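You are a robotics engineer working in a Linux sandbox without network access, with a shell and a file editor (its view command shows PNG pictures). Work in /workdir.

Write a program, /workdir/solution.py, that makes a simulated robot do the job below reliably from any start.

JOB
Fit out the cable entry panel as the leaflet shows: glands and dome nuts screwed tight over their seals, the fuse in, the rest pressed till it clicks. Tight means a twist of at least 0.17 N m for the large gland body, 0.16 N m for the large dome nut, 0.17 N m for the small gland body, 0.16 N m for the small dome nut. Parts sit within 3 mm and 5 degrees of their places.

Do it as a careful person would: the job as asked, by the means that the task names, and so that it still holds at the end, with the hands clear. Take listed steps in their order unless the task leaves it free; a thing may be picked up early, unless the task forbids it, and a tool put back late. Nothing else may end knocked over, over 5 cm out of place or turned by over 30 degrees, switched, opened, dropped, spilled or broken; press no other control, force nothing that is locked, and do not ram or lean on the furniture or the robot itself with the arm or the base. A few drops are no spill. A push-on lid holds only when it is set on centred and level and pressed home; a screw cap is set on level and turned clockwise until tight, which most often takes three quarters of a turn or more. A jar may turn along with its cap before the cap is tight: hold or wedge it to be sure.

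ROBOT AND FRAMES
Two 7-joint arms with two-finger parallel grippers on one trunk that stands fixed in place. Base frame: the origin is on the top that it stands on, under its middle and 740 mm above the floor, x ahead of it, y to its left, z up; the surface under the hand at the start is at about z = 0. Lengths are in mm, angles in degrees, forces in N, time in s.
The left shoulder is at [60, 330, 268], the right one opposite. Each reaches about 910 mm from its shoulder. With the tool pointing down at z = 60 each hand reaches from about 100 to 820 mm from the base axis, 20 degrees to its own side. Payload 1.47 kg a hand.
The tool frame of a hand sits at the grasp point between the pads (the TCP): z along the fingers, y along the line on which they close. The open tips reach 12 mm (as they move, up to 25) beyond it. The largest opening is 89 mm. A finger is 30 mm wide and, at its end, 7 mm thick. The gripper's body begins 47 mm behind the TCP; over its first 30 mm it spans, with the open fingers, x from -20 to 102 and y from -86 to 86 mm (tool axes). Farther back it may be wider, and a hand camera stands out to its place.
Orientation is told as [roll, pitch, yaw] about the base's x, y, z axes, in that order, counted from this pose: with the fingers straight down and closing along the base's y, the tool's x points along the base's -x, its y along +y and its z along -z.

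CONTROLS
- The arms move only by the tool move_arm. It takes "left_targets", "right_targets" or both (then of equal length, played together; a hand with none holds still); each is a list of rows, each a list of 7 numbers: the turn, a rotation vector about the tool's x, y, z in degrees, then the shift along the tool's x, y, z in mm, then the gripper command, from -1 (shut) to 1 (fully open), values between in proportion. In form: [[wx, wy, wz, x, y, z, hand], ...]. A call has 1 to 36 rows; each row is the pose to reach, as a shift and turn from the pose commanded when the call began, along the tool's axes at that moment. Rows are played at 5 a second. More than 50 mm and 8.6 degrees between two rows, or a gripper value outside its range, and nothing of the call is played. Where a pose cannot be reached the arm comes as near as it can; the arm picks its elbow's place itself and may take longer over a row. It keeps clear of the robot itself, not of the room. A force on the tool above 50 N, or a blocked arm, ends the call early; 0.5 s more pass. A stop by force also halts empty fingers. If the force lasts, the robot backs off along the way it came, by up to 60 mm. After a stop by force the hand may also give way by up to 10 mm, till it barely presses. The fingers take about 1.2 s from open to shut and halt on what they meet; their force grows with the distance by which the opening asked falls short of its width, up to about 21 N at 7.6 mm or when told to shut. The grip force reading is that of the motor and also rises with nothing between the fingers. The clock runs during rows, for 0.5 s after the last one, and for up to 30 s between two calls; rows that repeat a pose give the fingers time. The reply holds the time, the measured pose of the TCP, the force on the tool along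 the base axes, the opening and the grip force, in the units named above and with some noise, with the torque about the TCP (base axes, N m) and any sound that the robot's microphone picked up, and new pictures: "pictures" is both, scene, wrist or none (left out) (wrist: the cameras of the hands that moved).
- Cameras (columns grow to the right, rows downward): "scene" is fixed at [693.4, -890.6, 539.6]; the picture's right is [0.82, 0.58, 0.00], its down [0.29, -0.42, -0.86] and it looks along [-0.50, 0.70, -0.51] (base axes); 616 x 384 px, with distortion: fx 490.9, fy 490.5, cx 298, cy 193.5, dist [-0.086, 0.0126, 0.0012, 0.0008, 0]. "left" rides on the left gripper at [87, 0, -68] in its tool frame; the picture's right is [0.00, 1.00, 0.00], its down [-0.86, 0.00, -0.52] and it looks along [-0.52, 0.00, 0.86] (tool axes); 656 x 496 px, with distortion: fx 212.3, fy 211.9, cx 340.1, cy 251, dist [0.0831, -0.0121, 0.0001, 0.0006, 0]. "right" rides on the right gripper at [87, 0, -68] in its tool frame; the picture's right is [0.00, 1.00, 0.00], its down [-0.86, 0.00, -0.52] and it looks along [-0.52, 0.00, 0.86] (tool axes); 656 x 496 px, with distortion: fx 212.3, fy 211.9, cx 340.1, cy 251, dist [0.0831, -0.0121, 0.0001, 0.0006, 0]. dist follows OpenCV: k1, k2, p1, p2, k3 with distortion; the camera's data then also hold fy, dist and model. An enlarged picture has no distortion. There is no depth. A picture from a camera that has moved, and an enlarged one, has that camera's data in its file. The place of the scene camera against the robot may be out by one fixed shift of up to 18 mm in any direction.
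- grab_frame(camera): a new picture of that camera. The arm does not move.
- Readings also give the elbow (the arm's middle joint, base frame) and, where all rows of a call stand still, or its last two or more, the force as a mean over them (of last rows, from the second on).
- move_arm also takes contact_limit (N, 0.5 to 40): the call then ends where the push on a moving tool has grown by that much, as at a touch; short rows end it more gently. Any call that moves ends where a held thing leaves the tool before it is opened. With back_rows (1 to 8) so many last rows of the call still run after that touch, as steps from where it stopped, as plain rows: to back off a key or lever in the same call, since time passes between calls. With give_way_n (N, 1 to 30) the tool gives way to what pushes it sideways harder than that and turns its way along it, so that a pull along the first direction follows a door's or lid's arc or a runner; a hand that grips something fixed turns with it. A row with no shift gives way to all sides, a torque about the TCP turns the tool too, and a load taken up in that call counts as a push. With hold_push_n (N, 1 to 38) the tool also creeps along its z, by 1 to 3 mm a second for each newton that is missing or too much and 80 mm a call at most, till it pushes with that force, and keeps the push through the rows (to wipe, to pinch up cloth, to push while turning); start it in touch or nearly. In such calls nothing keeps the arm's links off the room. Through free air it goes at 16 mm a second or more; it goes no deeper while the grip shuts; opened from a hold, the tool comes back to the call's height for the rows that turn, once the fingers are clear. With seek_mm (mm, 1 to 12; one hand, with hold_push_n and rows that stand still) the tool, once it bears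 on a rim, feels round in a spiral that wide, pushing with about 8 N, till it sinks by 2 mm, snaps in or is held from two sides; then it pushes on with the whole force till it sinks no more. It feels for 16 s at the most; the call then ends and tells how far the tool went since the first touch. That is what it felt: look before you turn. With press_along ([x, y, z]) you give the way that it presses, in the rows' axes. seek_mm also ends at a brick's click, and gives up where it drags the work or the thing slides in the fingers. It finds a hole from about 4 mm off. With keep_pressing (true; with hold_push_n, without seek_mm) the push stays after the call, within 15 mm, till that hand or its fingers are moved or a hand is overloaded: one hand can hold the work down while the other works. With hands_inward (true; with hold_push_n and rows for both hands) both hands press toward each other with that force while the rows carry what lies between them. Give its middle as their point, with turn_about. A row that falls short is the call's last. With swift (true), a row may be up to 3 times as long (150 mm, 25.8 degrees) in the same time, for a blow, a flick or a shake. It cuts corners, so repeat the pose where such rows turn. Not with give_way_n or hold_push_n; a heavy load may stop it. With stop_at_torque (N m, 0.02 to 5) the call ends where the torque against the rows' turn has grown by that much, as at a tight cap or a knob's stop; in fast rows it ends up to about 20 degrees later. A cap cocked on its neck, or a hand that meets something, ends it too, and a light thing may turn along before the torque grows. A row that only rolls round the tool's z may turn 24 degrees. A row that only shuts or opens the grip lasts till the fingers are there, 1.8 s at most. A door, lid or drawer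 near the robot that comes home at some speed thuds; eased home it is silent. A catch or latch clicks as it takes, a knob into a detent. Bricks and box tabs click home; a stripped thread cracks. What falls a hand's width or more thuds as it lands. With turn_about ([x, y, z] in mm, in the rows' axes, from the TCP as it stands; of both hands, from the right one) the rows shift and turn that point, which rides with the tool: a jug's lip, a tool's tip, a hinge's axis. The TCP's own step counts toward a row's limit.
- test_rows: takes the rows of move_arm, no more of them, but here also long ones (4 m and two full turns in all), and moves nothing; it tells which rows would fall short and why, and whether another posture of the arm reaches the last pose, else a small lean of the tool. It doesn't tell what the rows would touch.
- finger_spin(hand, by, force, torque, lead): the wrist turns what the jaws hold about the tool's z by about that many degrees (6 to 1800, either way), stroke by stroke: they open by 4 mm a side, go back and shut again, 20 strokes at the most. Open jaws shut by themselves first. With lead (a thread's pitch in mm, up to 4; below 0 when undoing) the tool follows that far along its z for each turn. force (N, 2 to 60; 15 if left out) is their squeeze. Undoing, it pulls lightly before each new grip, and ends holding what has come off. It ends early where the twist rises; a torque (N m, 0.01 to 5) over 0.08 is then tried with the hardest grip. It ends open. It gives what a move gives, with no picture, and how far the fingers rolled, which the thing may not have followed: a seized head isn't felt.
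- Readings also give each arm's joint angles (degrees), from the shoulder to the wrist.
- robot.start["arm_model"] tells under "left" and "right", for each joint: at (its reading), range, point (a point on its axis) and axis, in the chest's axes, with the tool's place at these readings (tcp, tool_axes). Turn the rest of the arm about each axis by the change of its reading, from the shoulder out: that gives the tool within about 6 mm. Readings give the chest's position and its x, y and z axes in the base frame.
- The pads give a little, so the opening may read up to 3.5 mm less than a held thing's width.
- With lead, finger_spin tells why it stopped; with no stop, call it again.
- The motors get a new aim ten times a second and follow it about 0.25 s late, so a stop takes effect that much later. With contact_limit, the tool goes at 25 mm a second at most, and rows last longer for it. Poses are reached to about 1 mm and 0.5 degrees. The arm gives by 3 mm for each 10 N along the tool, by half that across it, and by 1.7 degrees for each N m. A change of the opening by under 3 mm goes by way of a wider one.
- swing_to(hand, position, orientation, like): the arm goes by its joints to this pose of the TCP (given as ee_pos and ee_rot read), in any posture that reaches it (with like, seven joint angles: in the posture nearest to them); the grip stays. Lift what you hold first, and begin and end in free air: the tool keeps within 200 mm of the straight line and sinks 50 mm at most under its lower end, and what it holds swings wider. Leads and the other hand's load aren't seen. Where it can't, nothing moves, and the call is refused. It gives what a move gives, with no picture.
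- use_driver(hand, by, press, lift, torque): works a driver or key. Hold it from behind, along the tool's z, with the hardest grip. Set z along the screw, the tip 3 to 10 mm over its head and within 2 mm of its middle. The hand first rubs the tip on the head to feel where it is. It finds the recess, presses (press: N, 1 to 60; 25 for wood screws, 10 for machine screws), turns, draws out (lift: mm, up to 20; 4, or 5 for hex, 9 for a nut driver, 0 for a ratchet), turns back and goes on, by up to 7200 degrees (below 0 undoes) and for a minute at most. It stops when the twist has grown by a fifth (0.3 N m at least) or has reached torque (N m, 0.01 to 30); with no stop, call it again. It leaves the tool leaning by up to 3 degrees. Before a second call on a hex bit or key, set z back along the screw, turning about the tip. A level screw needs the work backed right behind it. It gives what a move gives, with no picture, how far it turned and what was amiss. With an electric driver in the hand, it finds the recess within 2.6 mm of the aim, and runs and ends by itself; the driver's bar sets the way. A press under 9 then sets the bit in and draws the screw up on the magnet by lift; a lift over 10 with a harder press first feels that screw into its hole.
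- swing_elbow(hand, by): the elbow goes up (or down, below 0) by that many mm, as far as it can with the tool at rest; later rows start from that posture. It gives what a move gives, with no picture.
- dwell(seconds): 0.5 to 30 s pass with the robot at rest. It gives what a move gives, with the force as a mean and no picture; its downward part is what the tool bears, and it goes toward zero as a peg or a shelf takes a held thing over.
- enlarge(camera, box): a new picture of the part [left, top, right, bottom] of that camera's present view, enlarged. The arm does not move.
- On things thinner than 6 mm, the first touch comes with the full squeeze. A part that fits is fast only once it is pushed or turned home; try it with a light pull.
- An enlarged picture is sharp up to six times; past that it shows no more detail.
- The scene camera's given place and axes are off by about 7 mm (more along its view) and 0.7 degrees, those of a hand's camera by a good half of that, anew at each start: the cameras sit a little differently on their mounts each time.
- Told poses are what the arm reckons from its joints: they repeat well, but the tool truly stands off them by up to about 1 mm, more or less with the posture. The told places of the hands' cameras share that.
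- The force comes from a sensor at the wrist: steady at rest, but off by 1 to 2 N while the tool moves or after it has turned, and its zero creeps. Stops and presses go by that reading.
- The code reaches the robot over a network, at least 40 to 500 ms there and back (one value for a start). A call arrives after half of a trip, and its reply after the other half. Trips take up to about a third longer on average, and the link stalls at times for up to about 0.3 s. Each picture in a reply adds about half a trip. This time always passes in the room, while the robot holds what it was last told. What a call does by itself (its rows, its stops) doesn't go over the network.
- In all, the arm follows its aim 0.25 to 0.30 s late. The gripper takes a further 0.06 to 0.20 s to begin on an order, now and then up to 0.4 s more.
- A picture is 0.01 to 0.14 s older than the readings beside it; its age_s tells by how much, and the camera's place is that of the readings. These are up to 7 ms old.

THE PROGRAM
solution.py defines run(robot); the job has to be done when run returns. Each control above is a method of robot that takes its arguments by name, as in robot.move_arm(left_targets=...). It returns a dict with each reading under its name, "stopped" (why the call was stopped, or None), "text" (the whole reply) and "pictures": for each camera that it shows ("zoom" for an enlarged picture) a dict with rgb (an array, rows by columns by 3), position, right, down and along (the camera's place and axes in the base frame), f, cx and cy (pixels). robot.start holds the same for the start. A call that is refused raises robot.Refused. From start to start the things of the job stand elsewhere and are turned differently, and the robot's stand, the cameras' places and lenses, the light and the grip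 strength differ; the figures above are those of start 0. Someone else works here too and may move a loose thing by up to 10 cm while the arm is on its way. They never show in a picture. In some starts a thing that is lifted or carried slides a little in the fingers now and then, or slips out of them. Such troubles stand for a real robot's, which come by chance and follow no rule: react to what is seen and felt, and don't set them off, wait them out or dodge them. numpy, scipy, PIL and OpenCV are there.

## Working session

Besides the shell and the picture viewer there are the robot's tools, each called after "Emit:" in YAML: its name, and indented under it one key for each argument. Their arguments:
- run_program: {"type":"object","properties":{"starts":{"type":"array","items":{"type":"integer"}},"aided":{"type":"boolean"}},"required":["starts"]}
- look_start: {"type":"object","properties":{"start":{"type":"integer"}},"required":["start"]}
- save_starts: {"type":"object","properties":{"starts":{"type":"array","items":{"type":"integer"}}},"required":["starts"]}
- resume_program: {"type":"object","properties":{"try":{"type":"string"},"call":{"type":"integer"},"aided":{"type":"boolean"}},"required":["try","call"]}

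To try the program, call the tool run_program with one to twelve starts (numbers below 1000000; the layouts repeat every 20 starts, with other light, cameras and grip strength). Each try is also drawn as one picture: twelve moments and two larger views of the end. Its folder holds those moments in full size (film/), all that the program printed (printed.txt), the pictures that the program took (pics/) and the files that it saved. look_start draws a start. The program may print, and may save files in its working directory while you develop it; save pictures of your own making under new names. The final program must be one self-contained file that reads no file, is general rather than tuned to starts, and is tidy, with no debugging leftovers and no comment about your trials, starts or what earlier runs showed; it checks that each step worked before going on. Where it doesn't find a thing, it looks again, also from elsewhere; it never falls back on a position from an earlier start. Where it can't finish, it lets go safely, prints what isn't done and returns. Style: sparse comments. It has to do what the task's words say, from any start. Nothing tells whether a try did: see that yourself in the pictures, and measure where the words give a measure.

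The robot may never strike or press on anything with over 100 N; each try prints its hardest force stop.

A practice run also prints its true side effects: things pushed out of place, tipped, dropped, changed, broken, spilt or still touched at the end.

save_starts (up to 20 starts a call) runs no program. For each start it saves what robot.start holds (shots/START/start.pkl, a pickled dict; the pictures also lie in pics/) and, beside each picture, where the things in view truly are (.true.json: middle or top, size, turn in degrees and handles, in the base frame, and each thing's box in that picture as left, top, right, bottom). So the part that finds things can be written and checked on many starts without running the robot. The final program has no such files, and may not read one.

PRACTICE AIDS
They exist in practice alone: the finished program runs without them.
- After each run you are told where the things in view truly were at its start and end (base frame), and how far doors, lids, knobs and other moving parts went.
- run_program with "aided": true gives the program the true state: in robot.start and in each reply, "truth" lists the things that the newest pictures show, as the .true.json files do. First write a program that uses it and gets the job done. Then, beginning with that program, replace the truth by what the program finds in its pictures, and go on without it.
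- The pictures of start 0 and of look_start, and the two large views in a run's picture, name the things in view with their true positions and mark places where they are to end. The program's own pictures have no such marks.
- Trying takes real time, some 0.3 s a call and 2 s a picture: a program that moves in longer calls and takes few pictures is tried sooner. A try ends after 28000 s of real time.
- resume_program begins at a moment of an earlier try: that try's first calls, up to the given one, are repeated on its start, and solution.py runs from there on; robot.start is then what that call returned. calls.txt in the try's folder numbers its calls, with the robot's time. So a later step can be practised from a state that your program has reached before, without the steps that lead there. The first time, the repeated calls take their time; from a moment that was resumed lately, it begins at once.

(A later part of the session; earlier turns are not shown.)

Emit:
run_program:
  starts: [322,330,331,332,333,334,335,336,337,338,339,340]
  aided: true

```text
start 322: the program ran to its end; ended at 916 s after 547 calls; force stops 0; side effects: none; picture: runs/033_start322/film.png
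truly, at the start (base frame, mm): red gland seal middle [156.0, 31.0, 11.0], turned -75.0 degrees; blue gland seal middle [112.0, 103.0, 11.0], turned -58.0 degrees; fuse middle [507.0, -163.0, 20.0], turned -62.0 degrees; large gland body middle [140.0, -93.0, 16.0], turned -73.0 degrees; large dome nut middle [320.0, 87.0, 11.0], turned 7.0 degrees; small gland body middle [79.0, -54.0, 16.0], turned -43.0 degrees; small dome nut middle [84.0, 47.0, 11.0], turned -1.0 degrees; mains inlet middle [477.0, -320.0, 14.0], turned -10.0 degrees; green indicator middle [526.0, -198.0, 22.0], turned -62.0 degrees; white grommet middle [404.0, -364.0, 9.0], turned -63.0 degrees; fuse holder middle [488.0, -127.0, 20.0], turned -62.0 degrees; fuse cap middle [468.0, -402.0, 7.0], turned -80.0 degrees; leaflet middle [521.0, 99.0, 133.0], turned -47.0 degrees; parts block middle [507.0, -163.0, 8.0], turned -62.0 degrees
truly, at the end (base frame, mm): red gland seal middle [270.0, -106.0, 66.0], turned -103.0 degrees; blue gland seal middle [317.0, -153.0, 66.0], turned -114.0 degrees; fuse middle [338.0, -211.0, 50.0], turned -54.0 degrees; large gland body middle [269.0, -105.0, 53.0], turned 107.0 degrees; large dome nut middle [269.0, -105.0, 72.0], turned -128.0 degrees; small gland body middle [317.0, -153.0, 53.0], turned -56.0 degrees; small dome nut middle [317.0, -153.0, 72.0], turned -94.0 degrees; mains inlet middle [412.0, -214.0, 43.0], turned -45.0 degrees; green indicator middle [373.0, -175.0, 43.0], turned -50.0 degrees; white grommet middle [375.0, -250.0, 47.0], turned 41.0 degrees; fuse holder middle [338.0, -211.0, 41.0], turned -69.0 degrees; fuse cap middle [338.0, -211.0, 63.0], turned -42.0 degrees; parts block middle [506.0, -163.0, 8.0], turned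 -62.0 degrees; leaflet middle [521.0, 99.0, 133.0], turned -47.0 degrees
[]

start 330: the program ran to its end; ended at 1900 s after 1112 calls; force stops 0; side effects: none; picture: runs/033_start330/film.png
truly, at the start (base frame, mm): red gland seal middle [442.0, 122.0, 11.0], turned -152.0 degrees; blue gland seal middle [474.0, 359.0, 11.0], turned -150.0 degrees; fuse middle [268.0, -44.0, 20.0], turned -156.0 degrees; large gland body middle [293.0, 322.0, 16.0], turned -117.0 degrees; large dome nut middle [473.0, 199.0, 11.0], turned -79.0 degrees; small gland body middle [461.0, 302.0, 16.0], turned -128.0 degrees; small dome nut middle [575.0, 349.0, 11.0], turned -87.0 degrees; mains inlet middle [141.0, 28.0, 14.0], turned -74.0 degrees; green indicator middle [231.0, -60.0, 22.0], turned -156.0 degrees; white grommet middle [182.0, -159.0, 9.0], turned -104.0 degrees; fuse holder middle [304.0, -28.0, 20.0], turned -156.0 degrees; leaflet middle [561.0, -20.0, 133.0], turned -126.0 degrees; parts block middle [268.0, -44.0, 8.0], turned -156.0 degrees
truly, at the end (base frame, mm): fuse middle [268.0, -44.0, 20.0], turned -156.0 degrees; large gland body middle [354.0, 190.0, 53.0], turned -161.0 degrees; large dome nut middle [354.0, 190.0, 72.0], turned -140.0 degrees; small gland body middle [307.0, 143.0, 53.0], turned 53.0 degrees; small dome nut middle [307.0, 143.0, 72.0], turned 58.0 degrees; mains inlet middle [246.0, 48.0, 43.0], turned -135.0 degrees; green indicator middle [393.0, 372.0, 18.0], turned -76.0 degrees; white grommet middle [209.0, 85.0, 47.0], turned 58.0 degrees; fuse holder middle [201.0, 84.0, 16.0], turned -111.0 degrees; fuse cap middle [166.0, -80.0, 7.0], turned -157.0 degrees; parts block middle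 [268.0, -44.0, 8.0], turned -156.0 degrees; leaflet middle [561.0, -20.0, 133.0], turned -126.0 degrees
FAIL fuse holder the fuse holder was not found within reach
['the white grommet was not heard to click home']

start 331: the program ran to its end; ended at 1070 s after 762 calls; force stops 0; side effects: none; picture: runs/033_start331/film.png
truly, at the start (base frame, mm): red gland seal middle [304.0, 6.0, 11.0], turned -25.0 degrees; blue gland seal middle [124.0, 3.0, 11.0], turned -14.0 degrees; fuse middle [596.0, -211.0, 20.0], turned -23.0 degrees; large gland body middle [120.0, -171.0, 16.0], turned -29.0 degrees; large dome nut middle [357.0, 118.0, 11.0], turned -58.0 degrees; small gland body middle [87.0, -71.0, 16.0], turned -24.0 degrees; small dome nut middle [174.0, 166.0, 11.0], turned -4.0 degrees; mains inlet middle [467.0, -172.0, 14.0], turned 19.0 degrees; green indicator middle [633.0, -226.0, 22.0], turned -23.0 degrees; white grommet middle [471.0, -397.0, 9.0], turned -15.0 degrees; fuse holder middle [559.0, -195.0, 20.0], turned -23.0 degrees; fuse cap middle [531.0, -247.0, 7.0], turned -40.0 degrees; leaflet middle [631.0, 10.0, 133.0], turned -51.0 degrees; parts block middle [596.0, -211.0, 8.0], turned -23.0 degrees
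truly, at the end (base frame, mm): red gland seal middle [270.0, -106.0, 66.0], turned -23.0 degrees; blue gland seal middle [317.0, -153.0, 66.0], turned -54.0 degrees; fuse middle [338.0, -211.0, 50.0], turned -142.0 degrees; large gland body middle [269.0, -105.0, 53.0], turned -133.0 degrees; large dome nut middle [269.0, -105.0, 72.0], turned -7.0 degrees; small gland body middle [317.0, -153.0, 53.0], turned 5.0 degrees; small dome nut middle [317.0, -153.0, 72.0], turned 145.0 degrees; mains inlet middle [411.0, -214.0, 43.0], turned -45.0 degrees; green indicator middle [373.0, -175.0, 43.0], turned -11.0 degrees; white grommet middle [375.0, -250.0, 47.0], turned 14.0 degrees; fuse holder middle [338.0, -211.0, 41.0], turned -172.0 degrees; fuse cap middle [338.0, -211.0, 63.0], turned 31.0 degrees; parts block middle [595.0, -205.0, 8.0], turned -28.0 degrees; leaflet middle [631.0, 10.0, 133.0], turned -51.0 degrees
[]

start 332: the program ran to its end; ended at 1075 s after 709 calls; force stops 0; side effects: none; picture: runs/033_start332/film.png
truly, at the start (base frame, mm): red gland seal middle [166.0, 76.0, 11.0], turned -31.0 degrees; blue gland seal middle [112.0, 88.0, 11.0], turned -70.0 degrees; fuse middle [534.0, -232.0, 20.0], turned -44.0 degrees; large gland body middle [113.0, -120.0, 16.0], turned -50.0 degrees; large dome nut middle [300.0, 26.0, 11.0], turned -52.0 degrees; small gland body middle [129.0, 17.0, 16.0], turned -7.0 degrees; small dome nut middle [202.0, 165.0, 11.0], turned -40.0 degrees; mains inlet middle [457.0, -330.0, 14.0], turned -24.0 degrees; green indicator middle [563.0, -260.0, 22.0], turned -44.0 degrees; white grommet middle [389.0, -303.0, 9.0], turned -23.0 degrees; fuse holder middle [506.0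, -204.0, 20.0], turned -44.0 degrees; fuse cap middle [521.0, -291.0, 7.0], turned -58.0 degrees; leaflet middle [525.0, 57.0, 133.0], turned -56.0 degrees; parts block middle [534.0, -232.0, 8.0], turned -44.0 degrees
truly, at the end (base frame, mm): red gland seal middle [234.0, -70.0, 66.0], turned -26.0 degrees; blue gland seal middle [281.0, -117.0, 66.0], turned 3.0 degrees; fuse middle [303.0, -175.0, 50.0], turned -14.0 degrees; large gland body middle [234.0, -70.0, 53.0], turned 117.0 degrees; large dome nut middle [234.0, -70.0, 72.0], turned -58.0 degrees; small gland body middle [281.0, -117.0, 53.0], turned 14.0 degrees; small dome nut middle [281.0, -117.0, 72.0], turned 87.0 degrees; mains inlet middle [500.0, -301.0, 17.0], turned -172.0 degrees; green indicator middle [338.0, -140.0, 43.0], turned -25.0 degrees; white grommet middle [339.0, -215.0, 47.0], turned -1.0 degrees; fuse holder middle [303.0, -175.0, 41.0], turned -27.0 degrees; fuse cap middle [303.0, -175.0, 63.0], turned -17.0 degrees; parts block middle [534.0, -232.0, 8.0], turned -44.0 degrees; leaflet middle [525.0, 57.0, 133.0], turned -56.0 degrees
FAIL mains inlet the mains inlet could not be put down
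[]

start 333: the program ran to its end; ended at 3411 s after 2154 calls; force stops 2, the hardest at 55 N; side effects: none; picture: runs/033_start333/film.png
truly, at the start (base frame, mm): red gland seal middle [269.0, -71.0, 11.0], turned -24.0 degrees; blue gland seal middle [181.0, 100.0, 11.0], turned -77.0 degrees; fuse middle [580.0, -258.0, 20.0], turned -20.0 degrees; large gland body middle [95.0, -197.0, 16.0], turned -9.0 degrees; large dome nut middle [312.0, -32.0, 11.0], turned -31.0 degrees; small gland body middle [58.0, -61.0, 16.0], turned -60.0 degrees; small dome nut middle [208.0, 154.0, 11.0], turned -47.0 degrees; mains inlet middle [293.0, -385.0, 14.0], turned -29.0 degrees; green indicator middle [618.0, -271.0, 22.0], turned -20.0 degrees; white grommet middle [570.0, -401.0, 9.0], turned -66.0 degrees; fuse holder middle [542.0, -244.0, 20.0], turned -20.0 degrees; fuse cap middle [472.0, -182.0, 7.0], turned -81.0 degrees; leaflet middle [464.0, 46.0, 133.0], turned -46.0 degrees; parts block middle [580.0, -258.0, 8.0], turned -20.0 degrees
truly, at the end (base frame, mm): red gland seal middle [234.0, -141.0, 66.0], turned -22.0 degrees; blue gland seal middle [282.0, -188.0, 66.0], turned 99.0 degrees; fuse middle [549.0, -249.0, 19.0], turned 27.0 degrees; large gland body middle [234.0, -141.0, 53.0], turned -12.0 degrees; large dome nut middle [234.0, -141.0, 72.0], turned -126.0 degrees; small gland body middle [281.0, -188.0, 53.0], turned 3.0 degrees; small dome nut middle [281.0, -188.0, 72.0], turned 83.0 degrees; mains inlet middle [400.0, -435.0, 14.0], turned -49.0 degrees; green indicator middle [338.0, -211.0, 43.0], turned 4.0 degrees; white grommet middle [339.0, -286.0, 47.0], turned -78.0 degrees; fuse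 holder middle [303.0, -246.0, 41.0], turned -15.0 degrees; fuse cap middle [472.0, -182.0, 7.0], turned -81.0 degrees; parts block middle [578.0, -258.0, 8.0], turned -19.0 degrees; leaflet middle [464.0, 46.0, 133.0], turned -46.0 degrees
FAIL fuse the fuse could not be fitted
[]

start 334: the program ran to its end; ended at 1679 s after 914 calls; force stops 0; side effects: none; picture: runs/033_start334/film.png
truly, at the start (base frame, mm): red gland seal middle [404.0, 441.0, 11.0], turned -130.0 degrees; blue gland seal middle [459.0, 451.0, 11.0], turned -104.0 degrees; fuse middle [231.0, -9.0, 20.0], turned -122.0 degrees; large gland body middle [295.0, 356.0, 16.0], turned -144.0 degrees; large dome nut middle [486.0, 231.0, 11.0], turned -74.0 degrees; small gland body middle [407.0, 518.0, 16.0], turned -140.0 degrees; small dome nut middle [545.0, 278.0, 11.0], turned -108.0 degrees; mains inlet middle [24.0, 104.0, 14.0], turned -82.0 degrees; green indicator middle [210.0, -43.0, 22.0], turned -122.0 degrees; white grommet middle [140.0, -87.0, 9.0], turned -156.0 degrees; fuse holder middle [253.0, 25.0, 20.0], turned -122.0 degrees; leaflet middle [558.0, 39.0, 133.0], turned -129.0 degrees; parts block middle [231.0, -9.0, 8.0], turned -122.0 degrees
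truly, at the end (base frame, mm): red gland seal middle [354.0, 261.0, 66.0], turned -162.0 degrees; fuse middle [249.0, 192.0, 50.0], turned -97.0 degrees; large gland body middle [354.0, 261.0, 53.0], turned 77.0 degrees; large dome nut middle [354.0, 261.0, 72.0], turned -67.0 degrees; small gland body middle [307.0, 214.0, 53.0], turned 65.0 degrees; small dome nut middle [307.0, 214.0, 72.0], turned 147.0 degrees; mains inlet middle [246.0, 119.0, 43.0], turned -135.0 degrees; green indicator middle [284.0, 157.0, 43.0], turned -85.0 degrees; white grommet middle [209.0, 156.0, 47.0], turned -40.0 degrees; fuse holder middle [249.0, 192.0, 41.0], turned -98.0 degrees; fuse cap middle [249.0, 192.0, 63.0], turned -115.0 degrees; parts block middle [231.0, -7.0, 8.0], turned -121.0 degrees; leaflet middle [558.0, 39.0, 133.0], turned -129.0 degrees
[]

start 335: the program ran to its end; ended at 1459 s after 849 calls; force stops 0; side effects: none; picture: runs/033_start335/film.png
truly, at the start (base frame, mm): red gland seal middle [479.0, 306.0, 11.0], turned -164.0 degrees; blue gland seal middle [604.0, 311.0, 11.0], turned -106.0 degrees; fuse middle [244.0, -81.0, 20.0], turned -163.0 degrees; large gland body middle [405.0, 458.0, 16.0], turned -152.0 degrees; large dome nut middle [542.0, 270.0, 11.0], turned -138.0 degrees; small gland body middle [475.0, 406.0, 16.0], turned -129.0 degrees; small dome nut middle [566.0, 447.0, 11.0], turned -93.0 degrees; mains inlet middle [309.0, 46.0, 14.0], turned -69.0 degrees; green indicator middle [206.0, -93.0, 22.0], turned -163.0 degrees; white grommet middle [103.0, 83.0, 9.0], turned -165.0 degrees; fuse holder middle [283.0, -70.0, 20.0], turned -163.0 degrees; fuse cap middle [137.0, -23.0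, 7.0], turned -147.0 degrees; leaflet middle [580.0, 55.0, 133.0], turned -139.0 degrees; parts block middle [244.0, -81.0, 8.0], turned -163.0 degrees
truly, at the end (base frame, mm): red gland seal middle [354.0, 260.0, 66.0], turned -102.0 degrees; fuse middle [244.0, -81.0, 20.0], turned -163.0 degrees; large gland body middle [354.0, 261.0, 53.0], turned 137.0 degrees; large dome nut middle [354.0, 261.0, 72.0], turned 117.0 degrees; small gland body middle [307.0, 214.0, 53.0], turned 65.0 degrees; small dome nut middle [307.0, 214.0, 72.0], turned 28.0 degrees; mains inlet middle [246.0, 119.0, 43.0], turned -135.0 degrees; green indicator middle [284.0, 157.0, 44.0], turned -117.0 degrees; white grommet middle [209.0, 156.0, 47.0], turned 108.0 degrees; fuse holder middle [285.0, 199.0, 61.0], turned 45.0 degrees; fuse cap middle [137.0, -23.0, 7.0], turned -147.0 degrees; parts block middle [244.0, -81.0, 8.0], turned -163.0 degrees; leaflet middle [580.0, 55.0, 133.0], turned -139.0 degrees
FAIL fuse holder the fuse holder could not be put down
['the white grommet was not heard to click home']

start 336: the program ran to its end; ended at 979 s after 701 calls; force stops 0; side effects: none; picture: runs/033_start336/film.png
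truly, at the start (base frame, mm): red gland seal middle [518.0, 308.0, 11.0], turned -147.0 degrees; blue gland seal middle [415.0, 446.0, 11.0], turned -132.0 degrees; fuse middle [209.0, -55.0, 20.0], turned -103.0 degrees; large gland body middle [314.0, 371.0, 16.0], turned -119.0 degrees; large dome nut middle [540.0, 179.0, 11.0], turned -119.0 degrees; small gland body middle [462.0, 471.0, 16.0], turned -149.0 degrees; small dome nut middle [571.0, 337.0, 11.0], turned -99.0 degrees; mains inlet middle [40.0, 80.0, 14.0], turned -86.0 degrees; green indicator middle [199.0, -94.0, 22.0], turned -103.0 degrees; white grommet middle [104.0, 129.0, 9.0], turned -121.0 degrees; fuse holder middle [218.0, -17.0, 20.0], turned -103.0 degrees; fuse cap middle [270.0, 23.0, 7.0], turned -158.0 degrees; leaflet middle [552.0, -41.0, 133.0], turned -139.0 degrees; parts block middle [209.0, -55.0, 8.0], turned -103.0 degrees
truly, at the end (base frame, mm): red gland seal middle [354.0, 261.0, 66.0], turned 1.0 degrees; fuse middle [249.0, 192.0, 50.0], turned -62.0 degrees; large gland body middle [354.0, 261.0, 53.0], turned -163.0 degrees; large dome nut middle [354.0, 261.0, 72.0], turned 175.0 degrees; small gland body middle [307.0, 214.0, 53.0], turned 125.0 degrees; small dome nut middle [307.0, 214.0, 72.0], turned 86.0 degrees; mains inlet middle [246.0, 119.0, 43.0], turned -135.0 degrees; green indicator middle [284.0, 157.0, 43.0], turned -66.0 degrees; white grommet middle [209.0, 156.0, 47.0], turned -140.0 degrees; fuse holder middle [249.0, 192.0, 41.0], turned 42.0 degrees; fuse cap middle [249.0, 192.0, 64.0], turned -134.0 degrees; parts block middle [208.0, -54.0, 8.0], turned -103.0 degrees; leaflet middle [552.0, -41.0, 133.0], turned -139.0 degrees
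[]

start 337: the program ran to its end; ended at 1739 s after 1111 calls; force stops 0; side effects: none; picture: runs/033_start337/film.png
truly, at the start (base frame, mm): red gland seal middle [505.0, 182.0, 11.0], turned -143.0 degrees; blue gland seal middle [494.0, 396.0, 11.0], turned -165.0 degrees; large gland body middle [426.0, 400.0, 16.0], turned -152.0 degrees; large dome nut middle [535.0, 242.0, 11.0], turned -94.0 degrees; small gland body middle [416.0, 513.0, 16.0], turned -91.0 degrees; small dome nut middle [604.0, 398.0, 11.0], turned -110.0 degrees; mains inlet middle [115.0, 134.0, 14.0], turned -80.0 degrees; green indicator middle [199.0, -75.0, 22.0], turned -119.0 degrees; fuse holder middle [238.0, -5.0, 20.0], turned -119.0 degrees; leaflet middle [519.0, 0.0, 133.0], turned -137.0 degrees; parts block middle [218.0, -40.0, 8.0], turned -119.0 degrees
truly, at the end (base frame, mm): red gland seal middle [354.0, 261.0, 66.0], turned -142.0 degrees; large gland body middle [354.0, 261.0, 53.0], turned 137.0 degrees; large dome nut middle [354.0, 261.0, 72.0], turned 173.0 degrees; small gland body middle [307.0, 214.0, 53.0], turned 65.0 degrees; small dome nut middle [307.0, 214.0, 72.0], turned 29.0 degrees; mains inlet middle [246.0, 119.0, 43.0], turned -135.0 degrees; green indicator middle [530.0, 286.0, 18.0], turned -118.0 degrees; white grommet middle [209.0, 156.0, 47.0], turned -175.0 degrees; fuse cap middle [146.0, 54.0, 7.0], turned -115.0 degrees; parts block middle [218.0, -39.0, 8.0], turned -119.0 degrees; leaflet middle [519.0, 0.0, 133.0], turned -137.0 degrees
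FAIL fuse holder the fuse holder was not found within reach
['the white grommet was not heard to click home']

start 338: the program ran to its end; ended at 1521 s after 967 calls; force stops 0; side effects: none; picture: runs/033_start338/film.png
truly, at the start (base frame, mm): red gland seal middle [285.0, 86.0, 11.0], turned -74.0 degrees; fuse middle [519.0, -166.0, 20.0], turned -52.0 degrees; large gland body middle [80.0, -140.0, 16.0], turned -45.0 degrees; large dome nut middle [300.0, -25.0, 11.0], turned 13.0 degrees; small gland body middle [100.0, -22.0, 16.0], turned -67.0 degrees; small dome nut middle [116.0, 49.0, 11.0], turned -43.0 degrees; mains inlet middle [455.0, -340.0, 14.0], turned -35.0 degrees; green indicator middle [544.0, -198.0, 22.0], turned -52.0 degrees; white grommet middle [417.0, -402.0, 9.0], turned -78.0 degrees; fuse holder middle [494.0, -135.0, 20.0], turned -52.0 degrees; fuse cap middle [484.0, -289.0, 7.0], turned -67.0 degrees; leaflet middle [485.0, 137.0, 133.0], turned -34.0 degrees; parts block middle [519.0, -166.0, 8.0], turned -52.0 degrees
truly, at the end (base frame, mm): red gland seal middle [269.0, -105.0, 66.0], turned -87.0 degrees; blue gland seal middle [317.0, -153.0, 66.0], turned -94.0 degrees; fuse middle [338.0, -211.0, 50.0], turned -41.0 degrees; large gland body middle [269.0, -105.0, 53.0], turned -133.0 degrees; large dome nut middle [269.0, -105.0, 72.0], turned -66.0 degrees; small gland body middle [317.0, -153.0, 53.0], turned -55.0 degrees; small dome nut middle [317.0, -153.0, 72.0], turned -87.0 degrees; mains inlet middle [412.0, -214.0, 43.0], turned -45.0 degrees; green indicator middle [373.0, -175.0, 43.0], turned 34.0 degrees; white grommet middle [375.0, -250.0, 47.0], turned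 41.0 degrees; fuse holder middle [338.0, -211.0, 41.0], turned -67.0 degrees; fuse cap middle [387.0, -225.0, 53.0], turned -42.0 degrees; parts block middle [518.0, -167.0, 8.0], turned -51.0 degrees; leaflet middle [485.0, 137.0, 133.0], turned -34.0 degrees
FAIL fuse cap the fuse cap was not found within reach
[]

start 339: the program ran to its end; ended at 967 s after 635 calls; force stops 0; side effects: none; picture: runs/033_start339/film.png
truly, at the start (base frame, mm): red gland seal middle [108.0, -30.0, 11.0], turned -61.0 degrees; blue gland seal middle [179.0, 148.0, 11.0], turned -37.0 degrees; fuse middle [551.0, -250.0, 20.0], turned -44.0 degrees; large gland body middle [288.0, 16.0, 16.0], turned -5.0 degrees; large dome nut middle [236.0, 67.0, 11.0], turned -18.0 degrees; small gland body middle [78.0, 80.0, 16.0], turned -34.0 degrees; small dome nut middle [269.0, 163.0, 11.0], turned -38.0 degrees; mains inlet middle [340.0, -305.0, 14.0], turned 7.0 degrees; green indicator middle [579.0, -278.0, 22.0], turned -44.0 degrees; white grommet middle [498.0, -356.0, 9.0], turned -8.0 degrees; fuse holder middle [522.0, -222.0, 20.0], turned -44.0 degrees; fuse cap middle [494.0, -138.0, 7.0], turned -83.0 degrees; leaflet middle [529.0, 63.0, 133.0], turned -48.0 degrees; parts block middle [551.0, -250.0, 8.0], turned -44.0 degrees
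truly, at the end (base frame, mm): red gland seal middle [234.0, -70.0, 66.0], turned -82.0 degrees; blue gland seal middle [282.0, -117.0, 66.0], turned 123.0 degrees; fuse middle [302.0, -176.0, 50.0], turned -27.0 degrees; large gland body middle [234.0, -70.0, 53.0], turned -64.0 degrees; large dome nut middle [234.0, -70.0, 72.0], turned -58.0 degrees; small gland body middle [281.0, -117.0, 53.0], turned -106.0 degrees; small dome nut middle [281.0, -117.0, 72.0], turned 94.0 degrees; mains inlet middle [376.0, -178.0, 43.0], turned -45.0 degrees; green indicator middle [338.0, -140.0, 43.0], turned -12.0 degrees; white grommet middle [339.0, -215.0, 47.0], turned -15.0 degrees; fuse holder middle [303.0, -175.0, 41.0], turned -8.0 degrees; fuse cap middle [302.0, -175.0, 64.0], turned -92.0 degrees; parts block middle [550.0, -250.0, 8.0], turned -44.0 degrees; leaflet middle [529.0, 63.0, 133.0], turned -48.0 degrees
[]

start 340: the program ran to its end; ended at 960 s after 672 calls; force stops 0; side effects: none; picture: runs/033_start340/film.png
truly, at the start (base frame, mm): red gland seal middle [167.0, -44.0, 11.0], turned -24.0 degrees; blue gland seal middle [214.0, 52.0, 11.0], turned -67.0 degrees; fuse middle [586.0, -307.0, 20.0], turned -41.0 degrees; large gland body middle [21.0, -151.0, 16.0], turned -25.0 degrees; large dome nut middle [297.0, -62.0, 11.0], turned -34.0 degrees; small gland body middle [89.0, -64.0, 16.0], turned -59.0 degrees; small dome nut middle [55.0, 68.0, 11.0], turned -55.0 degrees; mains inlet middle [483.0, -241.0, 14.0], turned -34.0 degrees; green indicator middle [616.0, -333.0, 22.0], turned -41.0 degrees; white grommet middle [386.0, -410.0, 9.0], turned -35.0 degrees; fuse holder middle [555.0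, -281.0, 20.0], turned -41.0 degrees; fuse cap middle [499.0, -386.0, 7.0], turned -79.0 degrees; leaflet middle [488.0, 20.0, 133.0], turned -42.0 degrees; parts block middle [586.0, -307.0, 8.0], turned -41.0 degrees
truly, at the end (base frame, mm): red gland seal middle [234.0, -141.0, 66.0], turned -52.0 degrees; blue gland seal middle [281.0, -188.0, 66.0], turned -109.0 degrees; fuse middle [302.0, -246.0, 50.0], turned -29.0 degrees; large gland body middle [234.0, -141.0, 53.0], turned -133.0 degrees; large dome nut middle [234.0, -141.0, 72.0], turned -66.0 degrees; small gland body middle [281.0, -188.0, 53.0], turned 3.0 degrees; small dome nut middle [281.0, -188.0, 72.0], turned -156.0 degrees; mains inlet middle [376.0, -249.0, 43.0], turned -45.0 degrees; green indicator middle [338.0, -211.0, 43.0], turned -18.0 degrees; white grommet middle [339.0, -286.0, 47.0], turned 56.0 degrees; fuse holder middle [303.0, -246.0, 41.0], turned 28.0 degrees; fuse cap middle [303.0, -246.0, 63.0], turned -59.0 degrees; leaflet middle [488.0, 20.0, 133.0], turned -42.0 degrees; parts block middle [584.0, -307.0, 8.0], turned -40.0 degrees
[]
```

```bash
cd /workdir; show(){ awk -v a="===== $2" -v b="RESULT .*$2" 'index($0,a){f=1} f{print} $0~b{if(f)exit}' runs/033_start$1/log.txt | grep -vE "^[0-9]+ +(move|way to|no way|test:|swing|stock|rack)" | cut -c1-${3:-170}; }; declare -f show > dev/show.sh; sed -i 's/033_start/${RUN:-033}_start/' dev/show.sh; show 330 "green indicator" | tail -32; echo; show 337 "green indicator" | tail -16
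```

```text
598 ===== green indicator
601  examine [230.41,-59.81,4.0] green indicator 0.53 TRUTH e[-0.62,-1.54,0.13] foot4.0 yaw-156.0 eyaw-0.0 tilt0
605  grip [<[230.38,-61.54,51.42] y-150.0 t0.0>,210.0,22.0,33.0,None] 96.48 [-33.1,-47.1,95.7,132.6,58.2,58.8,55.6]
605  low 0.62 [0.05,0.49,-0.35] TRUTH e[-0.57,-1.04,-0.22] foot4.0 yaw-156.0 eyaw-0.0 tilt0
614  in hand 0.65 [-0.56,0.15,-0.33] [-0.07,-0.54,0.0] TRUTH e[-0.29,-0.75,-0.29] foot56.0 yaw-144.0 eyaw-0.0 tilt0
614  socket 0.68 [0.25,0.24,0.0] [0.25,0.24,0.0]
621  inserted -0.09 1
624  inspect 0.47 <[284.17,85.83,25.21] y12.5 t0.0> proud 0.21 TRUTH e[0.17,-0.17,0.21] foot25.0 yaw-144.0 eyaw-0.0 tilt0
626 RESULT ok green indicator False 28

715  examine [467.12,334.49,0.0] white grommet -0.1 TRUTH e[334.04,358.41,-0.53] foot0.0 yaw-142.0 eyaw-0.0 tilt0
718  level [green indicator,81,0.54,4.24,TRUTH e[-0.33,0.78,0.39] foot-6.0 yaw-108.0 eyaw0.0 tilt81]
724  grip [<[476.62,326.67,31.93] y142.5 t25.0>,-217.5,22.0,32.0,-56.0] -37.05 [4.2,19.8,2.7,118.4,-14.9,64.5,-21.5]
724  low 0.71 [0.22,-0.06,-0.09] TRUTH e[-0.07,0.77,0.3] foot-6.0 yaw-108.0 eyaw0.0 tilt81
730 ===== green indicator
741  set down <[531.33,343.64,31.48] y89.3 t56.0> -56.0 [0.47,0.66,0.02] [-25.3,37.5,2.8,109.7,51.2,72.1,-147.8]
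752  examine [531.1,324.43,0.0] green indicator 0.57 TRUTH e[-0.41,0.86,0.31] foot0.0 yaw-113.0 eyaw-0.0 tilt0
755  level [green indicator,0,0.55,4.02,TRUTH e[-0.4,0.8,0.25] foot0.0 yaw-113.0 eyaw-0.0 tilt0]
758  grip [<[531.6,324.8,47.42] y-180.0 t0.0>,180.0,22.0,33.0,None] 0.63 [-0.7,14.0,1.3,127.7,-0.9,38.1,1.0]
758  low 0.6 [-0.11,0.14,0.15] TRUTH e[-0.52,0.94,0.4] foot0.0 yaw-113.0 eyaw-0.0 tilt0
767  in hand 0.61 [-0.24,0.07,-0.15] [0.11,-0.25,0.0] TRUTH e[0.34,0.44,-0.35] foot55.0 yaw-151.0 eyaw-0.0 tilt0
767  socket 0.64 [0.43,-0.72,0.0] [0.43,-0.72,0.0]
771  inserted 18.94 0
774  sought 0.54 1 [-0.72,0.51,0.54]
777  inspect 0.55 <[284.65,157.21,26.43] y-37.5 t0.0> proud 1.43 TRUTH e[0.65,0.21,1.43] foot25.0 yaw-151.0 eyaw0.0 tilt0
778 RESULT ok green indicator True 167
```

```bash
cd /workdir; . dev/show.sh; show 330 "fuse holder" 160 | grep -vE "examine|level4" | head -34; echo; show 337 "fuse holder" 160 | grep -vE "examine|level4" | head -24
```

```text
697 ===== fuse holder
705  grip [<[303.88,-28.04,51.95] y45.0 t0.0>,45.0,20.0,31.0,None] -79.26 [-3.0,16.4,58.3,134.8,-22.3,38.7,-63.0]
705  low 0.91 [0.25,-0.31,-0.25] TRUTH e[0.13,-0.35,-0.7] foot4.0 yaw-156.0 eyaw-0.0 tilt0
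715 FORCED fuse holder
715 SETBACK fuse holder it slipped out of the fingers
715 ===== fuse holder
735 NOW fuse holder [201.0,84.0,16.0] 180 [98.0,-29.0,-29.0] seen
744  level [fuse holder,90,-0.21,-3.97,TRUTH e[-156.37,-53.46,-6.06] foot0.0 yaw-111.0 eyaw0.0 tilt180]
752  level [fuse holder,80,0.31,1.31,TRUTH e[-32.78,-41.93,38.2] foot0.0 yaw-111.0 eyaw-0.0 tilt180]
771  propped [fuse holder,80,0.25,0.72,TRUTH e[-32.82,-42.11,38.66] foot0.0 yaw-111.0 eyaw-0.0 tilt180]
786  level [fuse holder,80,0.18,-0.19,TRUTH e[138.92,73.18,38.42] foot0.0 yaw-111.0 eyaw-0.0 tilt180]
806  propped [fuse holder,60,0.31,0.62,TRUTH e[123.39,48.43,30.26] foot0.0 yaw-111.0 eyaw-0.0 tilt180]
817  level [fuse holder,80,0.25,0.65,TRUTH e[24.47,-11.63,38.14] foot0.0 yaw-111.0 eyaw-0.0 tilt180]
831  propped [fuse holder,49,0.25,0.53,TRUTH e[6.79,5.63,30.13] foot0.0 yaw-111.0 eyaw-0.0 tilt180]
842  level [fuse holder,90,0.2,0.03,TRUTH e[85.01,6.6,38.64] foot0.0 yaw-111.0 eyaw-0.0 tilt180]
860  propped [fuse holder,3,0.75,2.81,TRUTH e[81.83,1.7,23.61] foot0.0 yaw-111.0 eyaw0.0 tilt180]
871  grip [<[284.0,85.78,73.75] y-176.3 t0.0>,-176.32,19.96,29.96,-3.02] 51.15 [-23.1,-38.1,73.2,151.9,48.1,52.5,15.5]
871  low 1.0 [-0.04,-0.2,-0.02] TRUTH e[81.79,1.5,23.59] foot0.0 yaw-111.0 eyaw0.0 tilt180
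877 ===== fuse holder
879 SETBACK fuse holder it slipped out of the fingers
879 ===== fuse holder
896 NOW fuse holder [201.0,84.0,16.0] 180 [98.0,-29.0,-29.0] seen
904  level [fuse holder,90,-0.16,-3.85,TRUTH e[-163.58,-43.42,-5.95] foot0.0 yaw-111.0 eyaw-0.0 tilt180]
919  level [fuse holder,80,-0.26,-5.75,TRUTH e[-54.06,395.36,-7.25] foot0.0 yaw-111.0 eyaw0.0 tilt180]
936  propped [fuse holder,107,0.17,-0.41,TRUTH e[-51.81,403.98,-7.61] foot0.0 yaw-111.0 eyaw0.0 tilt180]
952  level [fuse holder,80,0.21,0.15,TRUTH e[138.36,74.64,38.11] foot0.0 yaw-111.0 eyaw0.0 tilt180]
971  propped [fuse holder,62,0.3,0.7,TRUTH e[126.33,66.04,32.7] foot0.0 yaw-111.0 eyaw0.0 tilt180]
982  level [fuse holder,90,0.29,1.06,TRUTH e[-24.66,-35.48,39.04] foot0.0 yaw-111.0 eyaw0.0 tilt180]
995  propped [fuse holder,97,0.24,0.46,TRUTH e[-33.14,-32.39,30.53] foot0.0 yaw-111.0 eyaw-0.0 tilt180]
1005  level [fuse holder,80,0.23,0.35,TRUTH e[4.16,0.55,38.13] foot0.0 yaw-111.0 eyaw0.0 tilt180]
1023  propped [fuse holder,62,0.31,1.15,TRUTH e[10.98,-3.21,28.65] foot0.0 yaw-111.0 eyaw-0.0 tilt180]
1033  level [fuse holder,90,0.18,-0.2,TRUTH e[82.23,8.54,38.89] foot0.0 yaw-111.0 eyaw-0.0 tilt180]
1051  propped [fuse holder,5,0.57,1.99,TRUTH e[84.56,2.68,24.91] foot0.0 yaw-111.0 eyaw-0.0 tilt180]
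1062  level [fuse holder,80,0.21,0.12,TRUTH e[130.98,26.2,38.18] foot0.0 yaw-111.0 eyaw0.0 tilt180]

805 ===== fuse holder
811  grip [<[238.26,-3.94,51.95] y105.0 t0.0>,105.0,20.0,31.0,None] -13.09 [151.0,-41.7,-89.8,142.7,-55.7,53.6,27.3]
811  low 0.93 [-0.2,-0.1,-0.01] TRUTH e[0.06,-0.05,-0.35] foot4.0 yaw-119.0 eyaw-0.0 tilt0
820 FORCED fuse holder
820 SETBACK fuse holder it slipped out of the fingers
820 ===== fuse holder
836 NOW fuse holder [250.0,220.0,16.0] 180 [18.0,-40.0,-29.0] seen
843  level [fuse holder,80,0.29,1.14,TRUTH e[-39.49,-132.81,37.84] foot0.0 yaw101.0 eyaw0.0 tilt180]
862  propped [fuse holder,93,0.3,1.14,TRUTH e[-8.47,-103.94,40.86] foot0.0 yaw101.0 eyaw0.0 tilt180]
871  level [fuse holder,90,0.32,1.4,TRUTH e[-80.16,-109.34,39.57] foot0.0 yaw101.0 eyaw-0.0 tilt180]
884  propped [fuse holder,107,0.27,0.83,TRUTH e[-81.34,-97.45,34.41] foot0.0 yaw101.0 eyaw0.0 tilt180]
895  level [fuse holder,80,0.13,-0.7,TRUTH e[76.43,15.97,37.98] foot0.0 yaw101.0 eyaw0.0 tilt180]
914  propped [fuse holder,118,0.52,2.04,TRUTH e[101.96,33.3,40.15] foot0.0 yaw101.0 eyaw-0.0 tilt180]
923  level [fuse holder,90,0.21,0.06,TRUTH e[32.31,-48.84,39.11] foot0.0 yaw101.0 eyaw0.0 tilt180]
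936  propped [fuse holder,7,0.55,1.85,TRUTH e[35.17,-64.46,24.42] foot0.0 yaw101.0 eyaw0.0 tilt180]
948  level [fuse holder,90,0.26,0.7,TRUTH e[-103.7,-77.0,39.2] foot0.0 yaw101.0 eyaw0.0 tilt180]
965  propped [fuse holder,56,0.29,1.01,TRUTH e[-85.68,-96.98,30.16] foot0.0 yaw101.0 eyaw-0.0 tilt180]
975  level [fuse holder,90,0.49,3.51,TRUTH e[165.84,68.65,38.25] foot0.0 yaw101.0 eyaw-0.0 tilt180]
992  propped [fuse holder,90,0.3,1.4,TRUTH e[165.83,68.74,38.2] foot0.0 yaw101.0 eyaw-0.0 tilt180]
1002  level [fuse holder,80,0.21,0.12,TRUTH e[-7.08,-21.63,38.43] foot0.0 yaw101.0 eyaw0.0 tilt180]
1019  propped [fuse holder,153,0.24,0.36,TRUTH e[-0.39,-27.28,31.12] foot0.0 yaw101.0 eyaw0.0 tilt180]
1030  level [fuse holder,180,0.44,1.62,TRUTH e[103.22,42.63,60.19] foot0.0 yaw101.0 eyaw0.0 tilt180]
1045  propped [fuse holder,47,0.42,1.74,TRUTH e[103.91,46.61,57.8] foot0.0 yaw101.0 eyaw-0.0 tilt180]
1056  level [fuse holder,90,0.35,1.01,TRUTH e[55.26,-5.89,54.72] foot0.0 yaw101.0 eyaw-0.0 tilt180]
```

```bash
cd /workdir; . dev/show.sh; show 333 "mains inlet" 150 | grep -vE "examine|level4" | tail -5; echo; show 333 "fuse$" 165 | grep -vE "examine|level4| level |=====" | head -44; grep -n -m3 "force stop\|F\[[-0-9.,]*[3-9][0-9]\.[0-9]" runs/033_start333/log.txt | cut -c1-220
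```

```text
707  in hand 0.65 [-0.06,-0.1,-0.01] [-0.04,-0.23,-0.07] TRUTH e[-0.2,0.68,-0.48] foot55.0 yaw-45.0 eyaw-0.0 tilt0
707  socket 0.79 [0.62,-0.01,0.0] [0.62,-0.01,0.0]
713  inserted -0.58 2
716  inspect 0.76 <[376.36,-248.93,29.06] y-45.1 t0.0> proud -0.44 TRUTH e[0.36,0.07,-0.44] foot29.0 yaw-45.0 eyaw-0.1 tilt0
717 RESULT ok mains inlet False 28
```

```bash
cd /workdir; awk '/===== fuse$/{f=1} f' runs/033_start333/log.txt | grep -vE "^[0-9]+ +(move|way to|no way|test:|swing|stock|rack|examine|level4|=====|socket)" | grep -vE " level \[|propped" | cut -c1-150 | head -50; grep -nE "F\[[-0-9.,]*[3-9][0-9]\.[0-9]" runs/033_start333/log.txt | cut -c1-200 | head
```

```text
817  grip [<[578.69,-258.4,52.65] y-180.0 t0.0>,180.0,6.2,17.2,None] -7.86 [21.3,22.8,-14.2,115.3,8.1,42.9,2.2]
817  low 0.51 [-0.39,0.66,-0.19] TRUTH e[-0.7,0.26,-0.16] foot4.0 yaw-19.0 eyaw-0.0 tilt0
827 FORCED fuse
827 SETBACK fuse it slipped out of the fingers
844 NOW fuse [549.0,-249.0,19.0] 90 [214.0,151.0,-26.0] seen
1142  grip [<[356.19,-181.03,69.43] y-135.0 t10.0>,-135.04,31.54,41.54,10.0] 18.26 [28.6,-8.2,-0.3,145.9,-3.5,52.0,-14.2]
1142  low 0.18 [-0.55,-0.23,0.1] TRUTH e[-197.2,64.26,25.97] foot15.0 yaw27.0 eyaw-0.0 tilt90
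1142 SETBACK fuse it is no longer where it was seen
1160 NOW fuse [549.0,-249.0,19.0] 90 [214.0,151.0,-26.0] seen
1525 NOW fuse [549.0,-249.0,19.0] 90 [214.0,151.0,-26.0] seen
1588  grip [<[538.49,-247.29,52.65] y-60.0 t0.0>,300.0,6.2,17.2,None] 110.19 [-19.7,18.8,30.1,124.0,-14.5,40.5,-99.7]
1588  low 0.18 [0.76,-0.26,-0.06] TRUTH e[-9.75,1.45,0.95] foot15.0 yaw27.0 eyaw-0.0 tilt90
1588 SETBACK fuse it is no longer where it was seen
1606 NOW fuse [549.0,-249.0,19.0] 90 [214.0,151.0,-26.0] seen
1895  grip [<[356.37,-197.77,71.3] y-135.1 t10.0>,-135.08,31.52,41.52,10.0] 20.87 [-39.5,-23.0,65.6,146.8,21.2,54.7,-36.4]
1895  low 0.19 [-0.71,-0.64,0.18] TRUTH e[-188.38,55.17,25.84] foot15.0 yaw27.0 eyaw-0.0 tilt90
1895 SETBACK fuse it is no longer where it was seen
1911 NOW fuse [549.0,-249.0,19.0] 90 [214.0,151.0,-26.0] seen
2274 NOW fuse [549.0,-249.0,19.0] 90 [214.0,151.0,-26.0] seen
2367  grip [<[537.41,-244.31,52.65] y60.0 t0.0>,60.0,6.2,17.2,None] -130.18 [34.3,17.7,-24.6,124.4,11.3,39.9,122.3]
2367  low 0.16 [0.23,-0.51,0.19] TRUTH e[-11.36,4.19,1.2] foot15.0 yaw27.0 eyaw-0.0 tilt90
2367 SETBACK fuse it is no longer where it was seen
2386 NOW fuse [549.0,-249.0,19.0] 90 [214.0,151.0,-26.0] seen
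2449  grip [<[242.42,-253.99,72.24] y-135.0 t10.0>,-135.04,31.51,41.51,10.0] 22.34 [36.9,-41.4,-12.6,170.2,-12.7,60.7,-9.5]
2449  low 0.01 [0.02,0.01,-0.01] TRUTH e[-301.62,-0.4,26.57] foot15.0 yaw27.0 eyaw-0.0 tilt90
2449 SETBACK fuse it is no longer where it was seen
2466 NOW fuse [549.0,-249.0,19.0] 90 [214.0,151.0,-26.0] seen
2677  grip [<[280.03,-269.53,69.66] y-137.1 t0.0>,-137.09,31.75,41.75,0.0] 27.54 [-7.3,-45.3,27.7,172.1,24.7,52.5,-45.9]
2677  low 0.71 [0.08,-0.05,-0.06] TRUTH e[-269.81,-21.1,26.93] foot15.0 yaw27.0 eyaw0.0 tilt90
2687 SETBACK fuse the fingers did not close on it
2703 NOW fuse [549.0,-249.0,19.0] 90 [214.0,151.0,-26.0] seen
2738  grip [<[172.9,-120.43,72.53] y-135.0 t0.0>,-134.97,31.55,41.55,0.0] -16.66 [3.7,-70.8,61.5,165.8,57.9,78.0,-27.8]
2738  low 0.43 [-0.19,-0.19,0.07] TRUTH e[-370.5,133.83,30.94] foot15.0 yaw27.0 eyaw0.0 tilt90
2750 SETBACK fuse it slipped out of the fingers
2768 NOW fuse [549.0,-249.0,19.0] 90 [214.0,151.0,-26.0] seen
2920  grip [<[183.92,-108.95,72.54] y45.0 t0.0>,44.97,31.51,41.51,0.0] 164.25 [60.4,-34.7,0.2,168.7,0.4,45.9,-164.7]
2920  low 0.42 [-0.07,-0.26,-0.08] TRUTH e[-370.63,133.97,30.87] foot15.0 yaw27.0 eyaw0.0 tilt90
2928 SETBACK fuse it slipped out of the fingers
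2950 NOW fuse [549.0,-249.0,19.0] 90 [214.0,151.0,-26.0] seen
3239  grip [<[357.72,-265.87,70.53] y44.6 t0.0>,44.58,31.56,41.56,0.0] -147.58 [-57.1,-56.6,69.3,154.7,57.2,68.0,103.9]
3239  low 0.87 [-0.18,0.08,-1.08] TRUTH e[-182.3,-7.42,29.81] foot15.0 yaw27.0 eyaw0.0 tilt90
3249  set down <[381.24,-452.0,25.7] y41.1 t0.0> 0.0 [0.86,-0.8,15.5] [-107.2,-29.3,92.7,151.2,51.2,39.1,80.9]
3278 NOW fuse [549.0,-249.0,19.0] 90 [214.0,151.0,-26.0] seen
3291  grip [<[536.71,-245.27,52.65] y150.0 t0.0>,150.0,6.2,17.2,None] -40.08 [-38.7,24.8,50.3,123.6,-27.9,43.4,60.2]
3291  low 0.05 [0.5,-0.63,-0.06] TRUTH e[-11.78,3.09,0.94] foot15.0 yaw27.0 eyaw-0.0 tilt90
3291 SETBACK fuse it is no longer where it was seen
3308 NOW fuse [549.0,-249.0,19.0] 90 [214.0,151.0,-26.0] seen
3399  grip [<[319.52,-314.87,69.3] y-135.1 t0.0>,-135.15,31.5,41.5,0.0] 41.52 [-16.9,-34.2,23.2,167.3,17.9,46.2,-55.1]
3399  low 0.74 [0.38,-0.46,-0.2] TRUTH e[-227.86,-64.74,25.67] foot15.0 yaw27.0 eyaw-0.0 tilt90
3408 SETBACK fuse the fingers did not close on it
```

```bash
cd /workdir; . dev/show.sh; show 332 "mains inlet" 190 | grep -vE "examine|level4|=====" | tail -8; awk '/===== mains inlet/{f=1} f' runs/033_start332/log.txt | sed -n '1,/RESULT/p' | tail -42 | grep -vE "test:" | cut -c1-175 | head -14; echo; show 335 "fuse holder" 190 | grep -vE "examine|level4|=====" | tail -9; awk '/===== fuse holder/{f=1} f' runs/033_start335/log.txt | sed -n '1,/RESULT/p' | grep -E "heard|no way" | cut -c1-200 | (head -5; echo ...; tail -2); echo; show 338 "fuse cap" 160 | grep -vE "examine|level4|=====" | tail -32 | grep -E "NOW|e\[-?[0-9]\.[0-9]*,-?[0-9]\.|e\[-?[12]?[0-9]\.[0-9]*,-?[12]?[0-9]\.|RESULT|SETB"
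```

```text
688 FORCED mains inlet
688 SETBACK mains inlet it slipped out of the fingers
704 NOW mains inlet [506.0,-299.0,17.0] 75 [270.0,35.0,-28.0] seen
712  level [mains inlet,76,0.45,3.91,TRUTH e[-0.02,0.85,-0.32] foot-4.0 yaw-156.0 eyaw0.2 tilt75]
737  propped [mains inlet,75,0.56,5.75,TRUTH e[0.3,0.95,0.07] foot-4.0 yaw-156.0 eyaw0.2 tilt75]
773  grip [<[510.43,-296.2,53.74] y-155.8 t25.0>,-155.76,28.14,38.14,-50.12] 19.95 [40.2,32.1,-37.5,105.8,10.8,72.5,-26.6]
773  low 0.72 [-0.51,0.06,-0.15] TRUTH e[-0.21,1.0,-0.08] foot-4.0 yaw-156.0 eyaw0.2 tilt75
778 RESULT FAIL mains inlet True the mains inlet could not be put down
778   no way to [336.83,-469.45,150.0] -111.19 0
778   no way to [489.32,-387.19,150.0] 94.58 0
778   no way to [506.84,-383.47,150.0] 123.82 0
778   no way to [347.23,-7.61,150.0] -94.6 0
778   no way to [289.41,-559.57,150.0] 96.12 0
778   no way to [305.78,-566.82,150.0] 125.04 0
778   no way to [339.1,-512.25,150.0] -110.76 0
778   no way to [470.91,-367.24,150.0] 94.81 0
778   no way to [488.25,-362.72,150.0] 124.0 0
778   no way to [522.42,-486.12,150.0] 94.07 0
778   no way to [540.33,-486.0,150.0] 123.4 0
778   no way to [548.23,-422.55,150.0] -108.86 0
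778   no way to [296.57,58.75,150.0] -123.78 0
778   no way to [143.16,60.48,150.0] 124.31 0

958 FORCED fuse holder
958 SETBACK fuse holder it slipped out of the fingers
974 NOW fuse holder [285.0,199.0,61.0] 180 [8.0,-1.0,16.0] seen
982  level [fuse holder,90,-0.42,-6.04,TRUTH e[-189.8,261.53,-51.0] foot45.0 yaw46.0 eyaw0.0 tilt180]
991  level [fuse holder,180,0.53,3.2,TRUTH e[0.12,-0.4,-1.21] foot45.0 yaw46.0 eyaw0.0 tilt180]
1007  propped [fuse holder,180,0.53,4.34,TRUTH e[0.2,-0.14,-1.1] foot45.0 yaw46.0 eyaw0.0 tilt180]
1025  grip [<[270.0,190.09,82.95] y30.0 t25.0>,30.0,20.0,30.0,-65.0] -116.33 [60.9,-40.3,-10.8,172.4,-42.0,52.1,-69.7]
1025  low 0.69 [0.11,0.63,0.39] TRUTH e[0.3,0.5,-0.71] foot45.0 yaw46.0 eyaw0.0 tilt180
1367 RESULT FAIL fuse holder True the fuse holder could not be put down
1031   no way to [547.18,284.34,150.0] -122.66 0
1034   no way to [534.71,289.63,150.0] -93.15 0
1036   no way to [368.74,469.79,150.0] -109.28 0
1038   no way to [362.07,468.3,150.0] -94.52 0
1041   no way to [416.53,469.31,150.0] -123.4 0
...
1361   no way to [333.12,622.78,150.0] -93.75 0
1364   no way to [373.32,589.92,150.0] 108.56 0

1137 NOW fuse cap [387.0,-225.0,53.0] 90 [83.0,2.0,8.0] seen
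1144  level [fuse cap,90,0.84,6.2,TRUTH e[0.12,0.25,1.12] foot42.0 yaw-42.0 eyaw0.0 tilt90]
1321  level [fuse cap,90,0.37,1.0,TRUTH e[25.41,13.44,-0.24] foot42.0 yaw-42.0 eyaw-0.0 tilt90]
1336  propped [fuse cap,90,0.66,5.06,TRUTH e[0.26,0.46,1.2] foot42.0 yaw-42.0 eyaw0.0 tilt90]
1372  propped [fuse cap,19,0.51,1.85,TRUTH e[-10.75,-25.11,-4.51] foot42.0 yaw-42.0 eyaw-0.0 tilt90]
1487 NOW fuse cap [387.0,-225.0,53.0] 90 [83.0,2.0,8.0] seen
1518 RESULT FAIL fuse cap True the fuse cap was not found within reach
```

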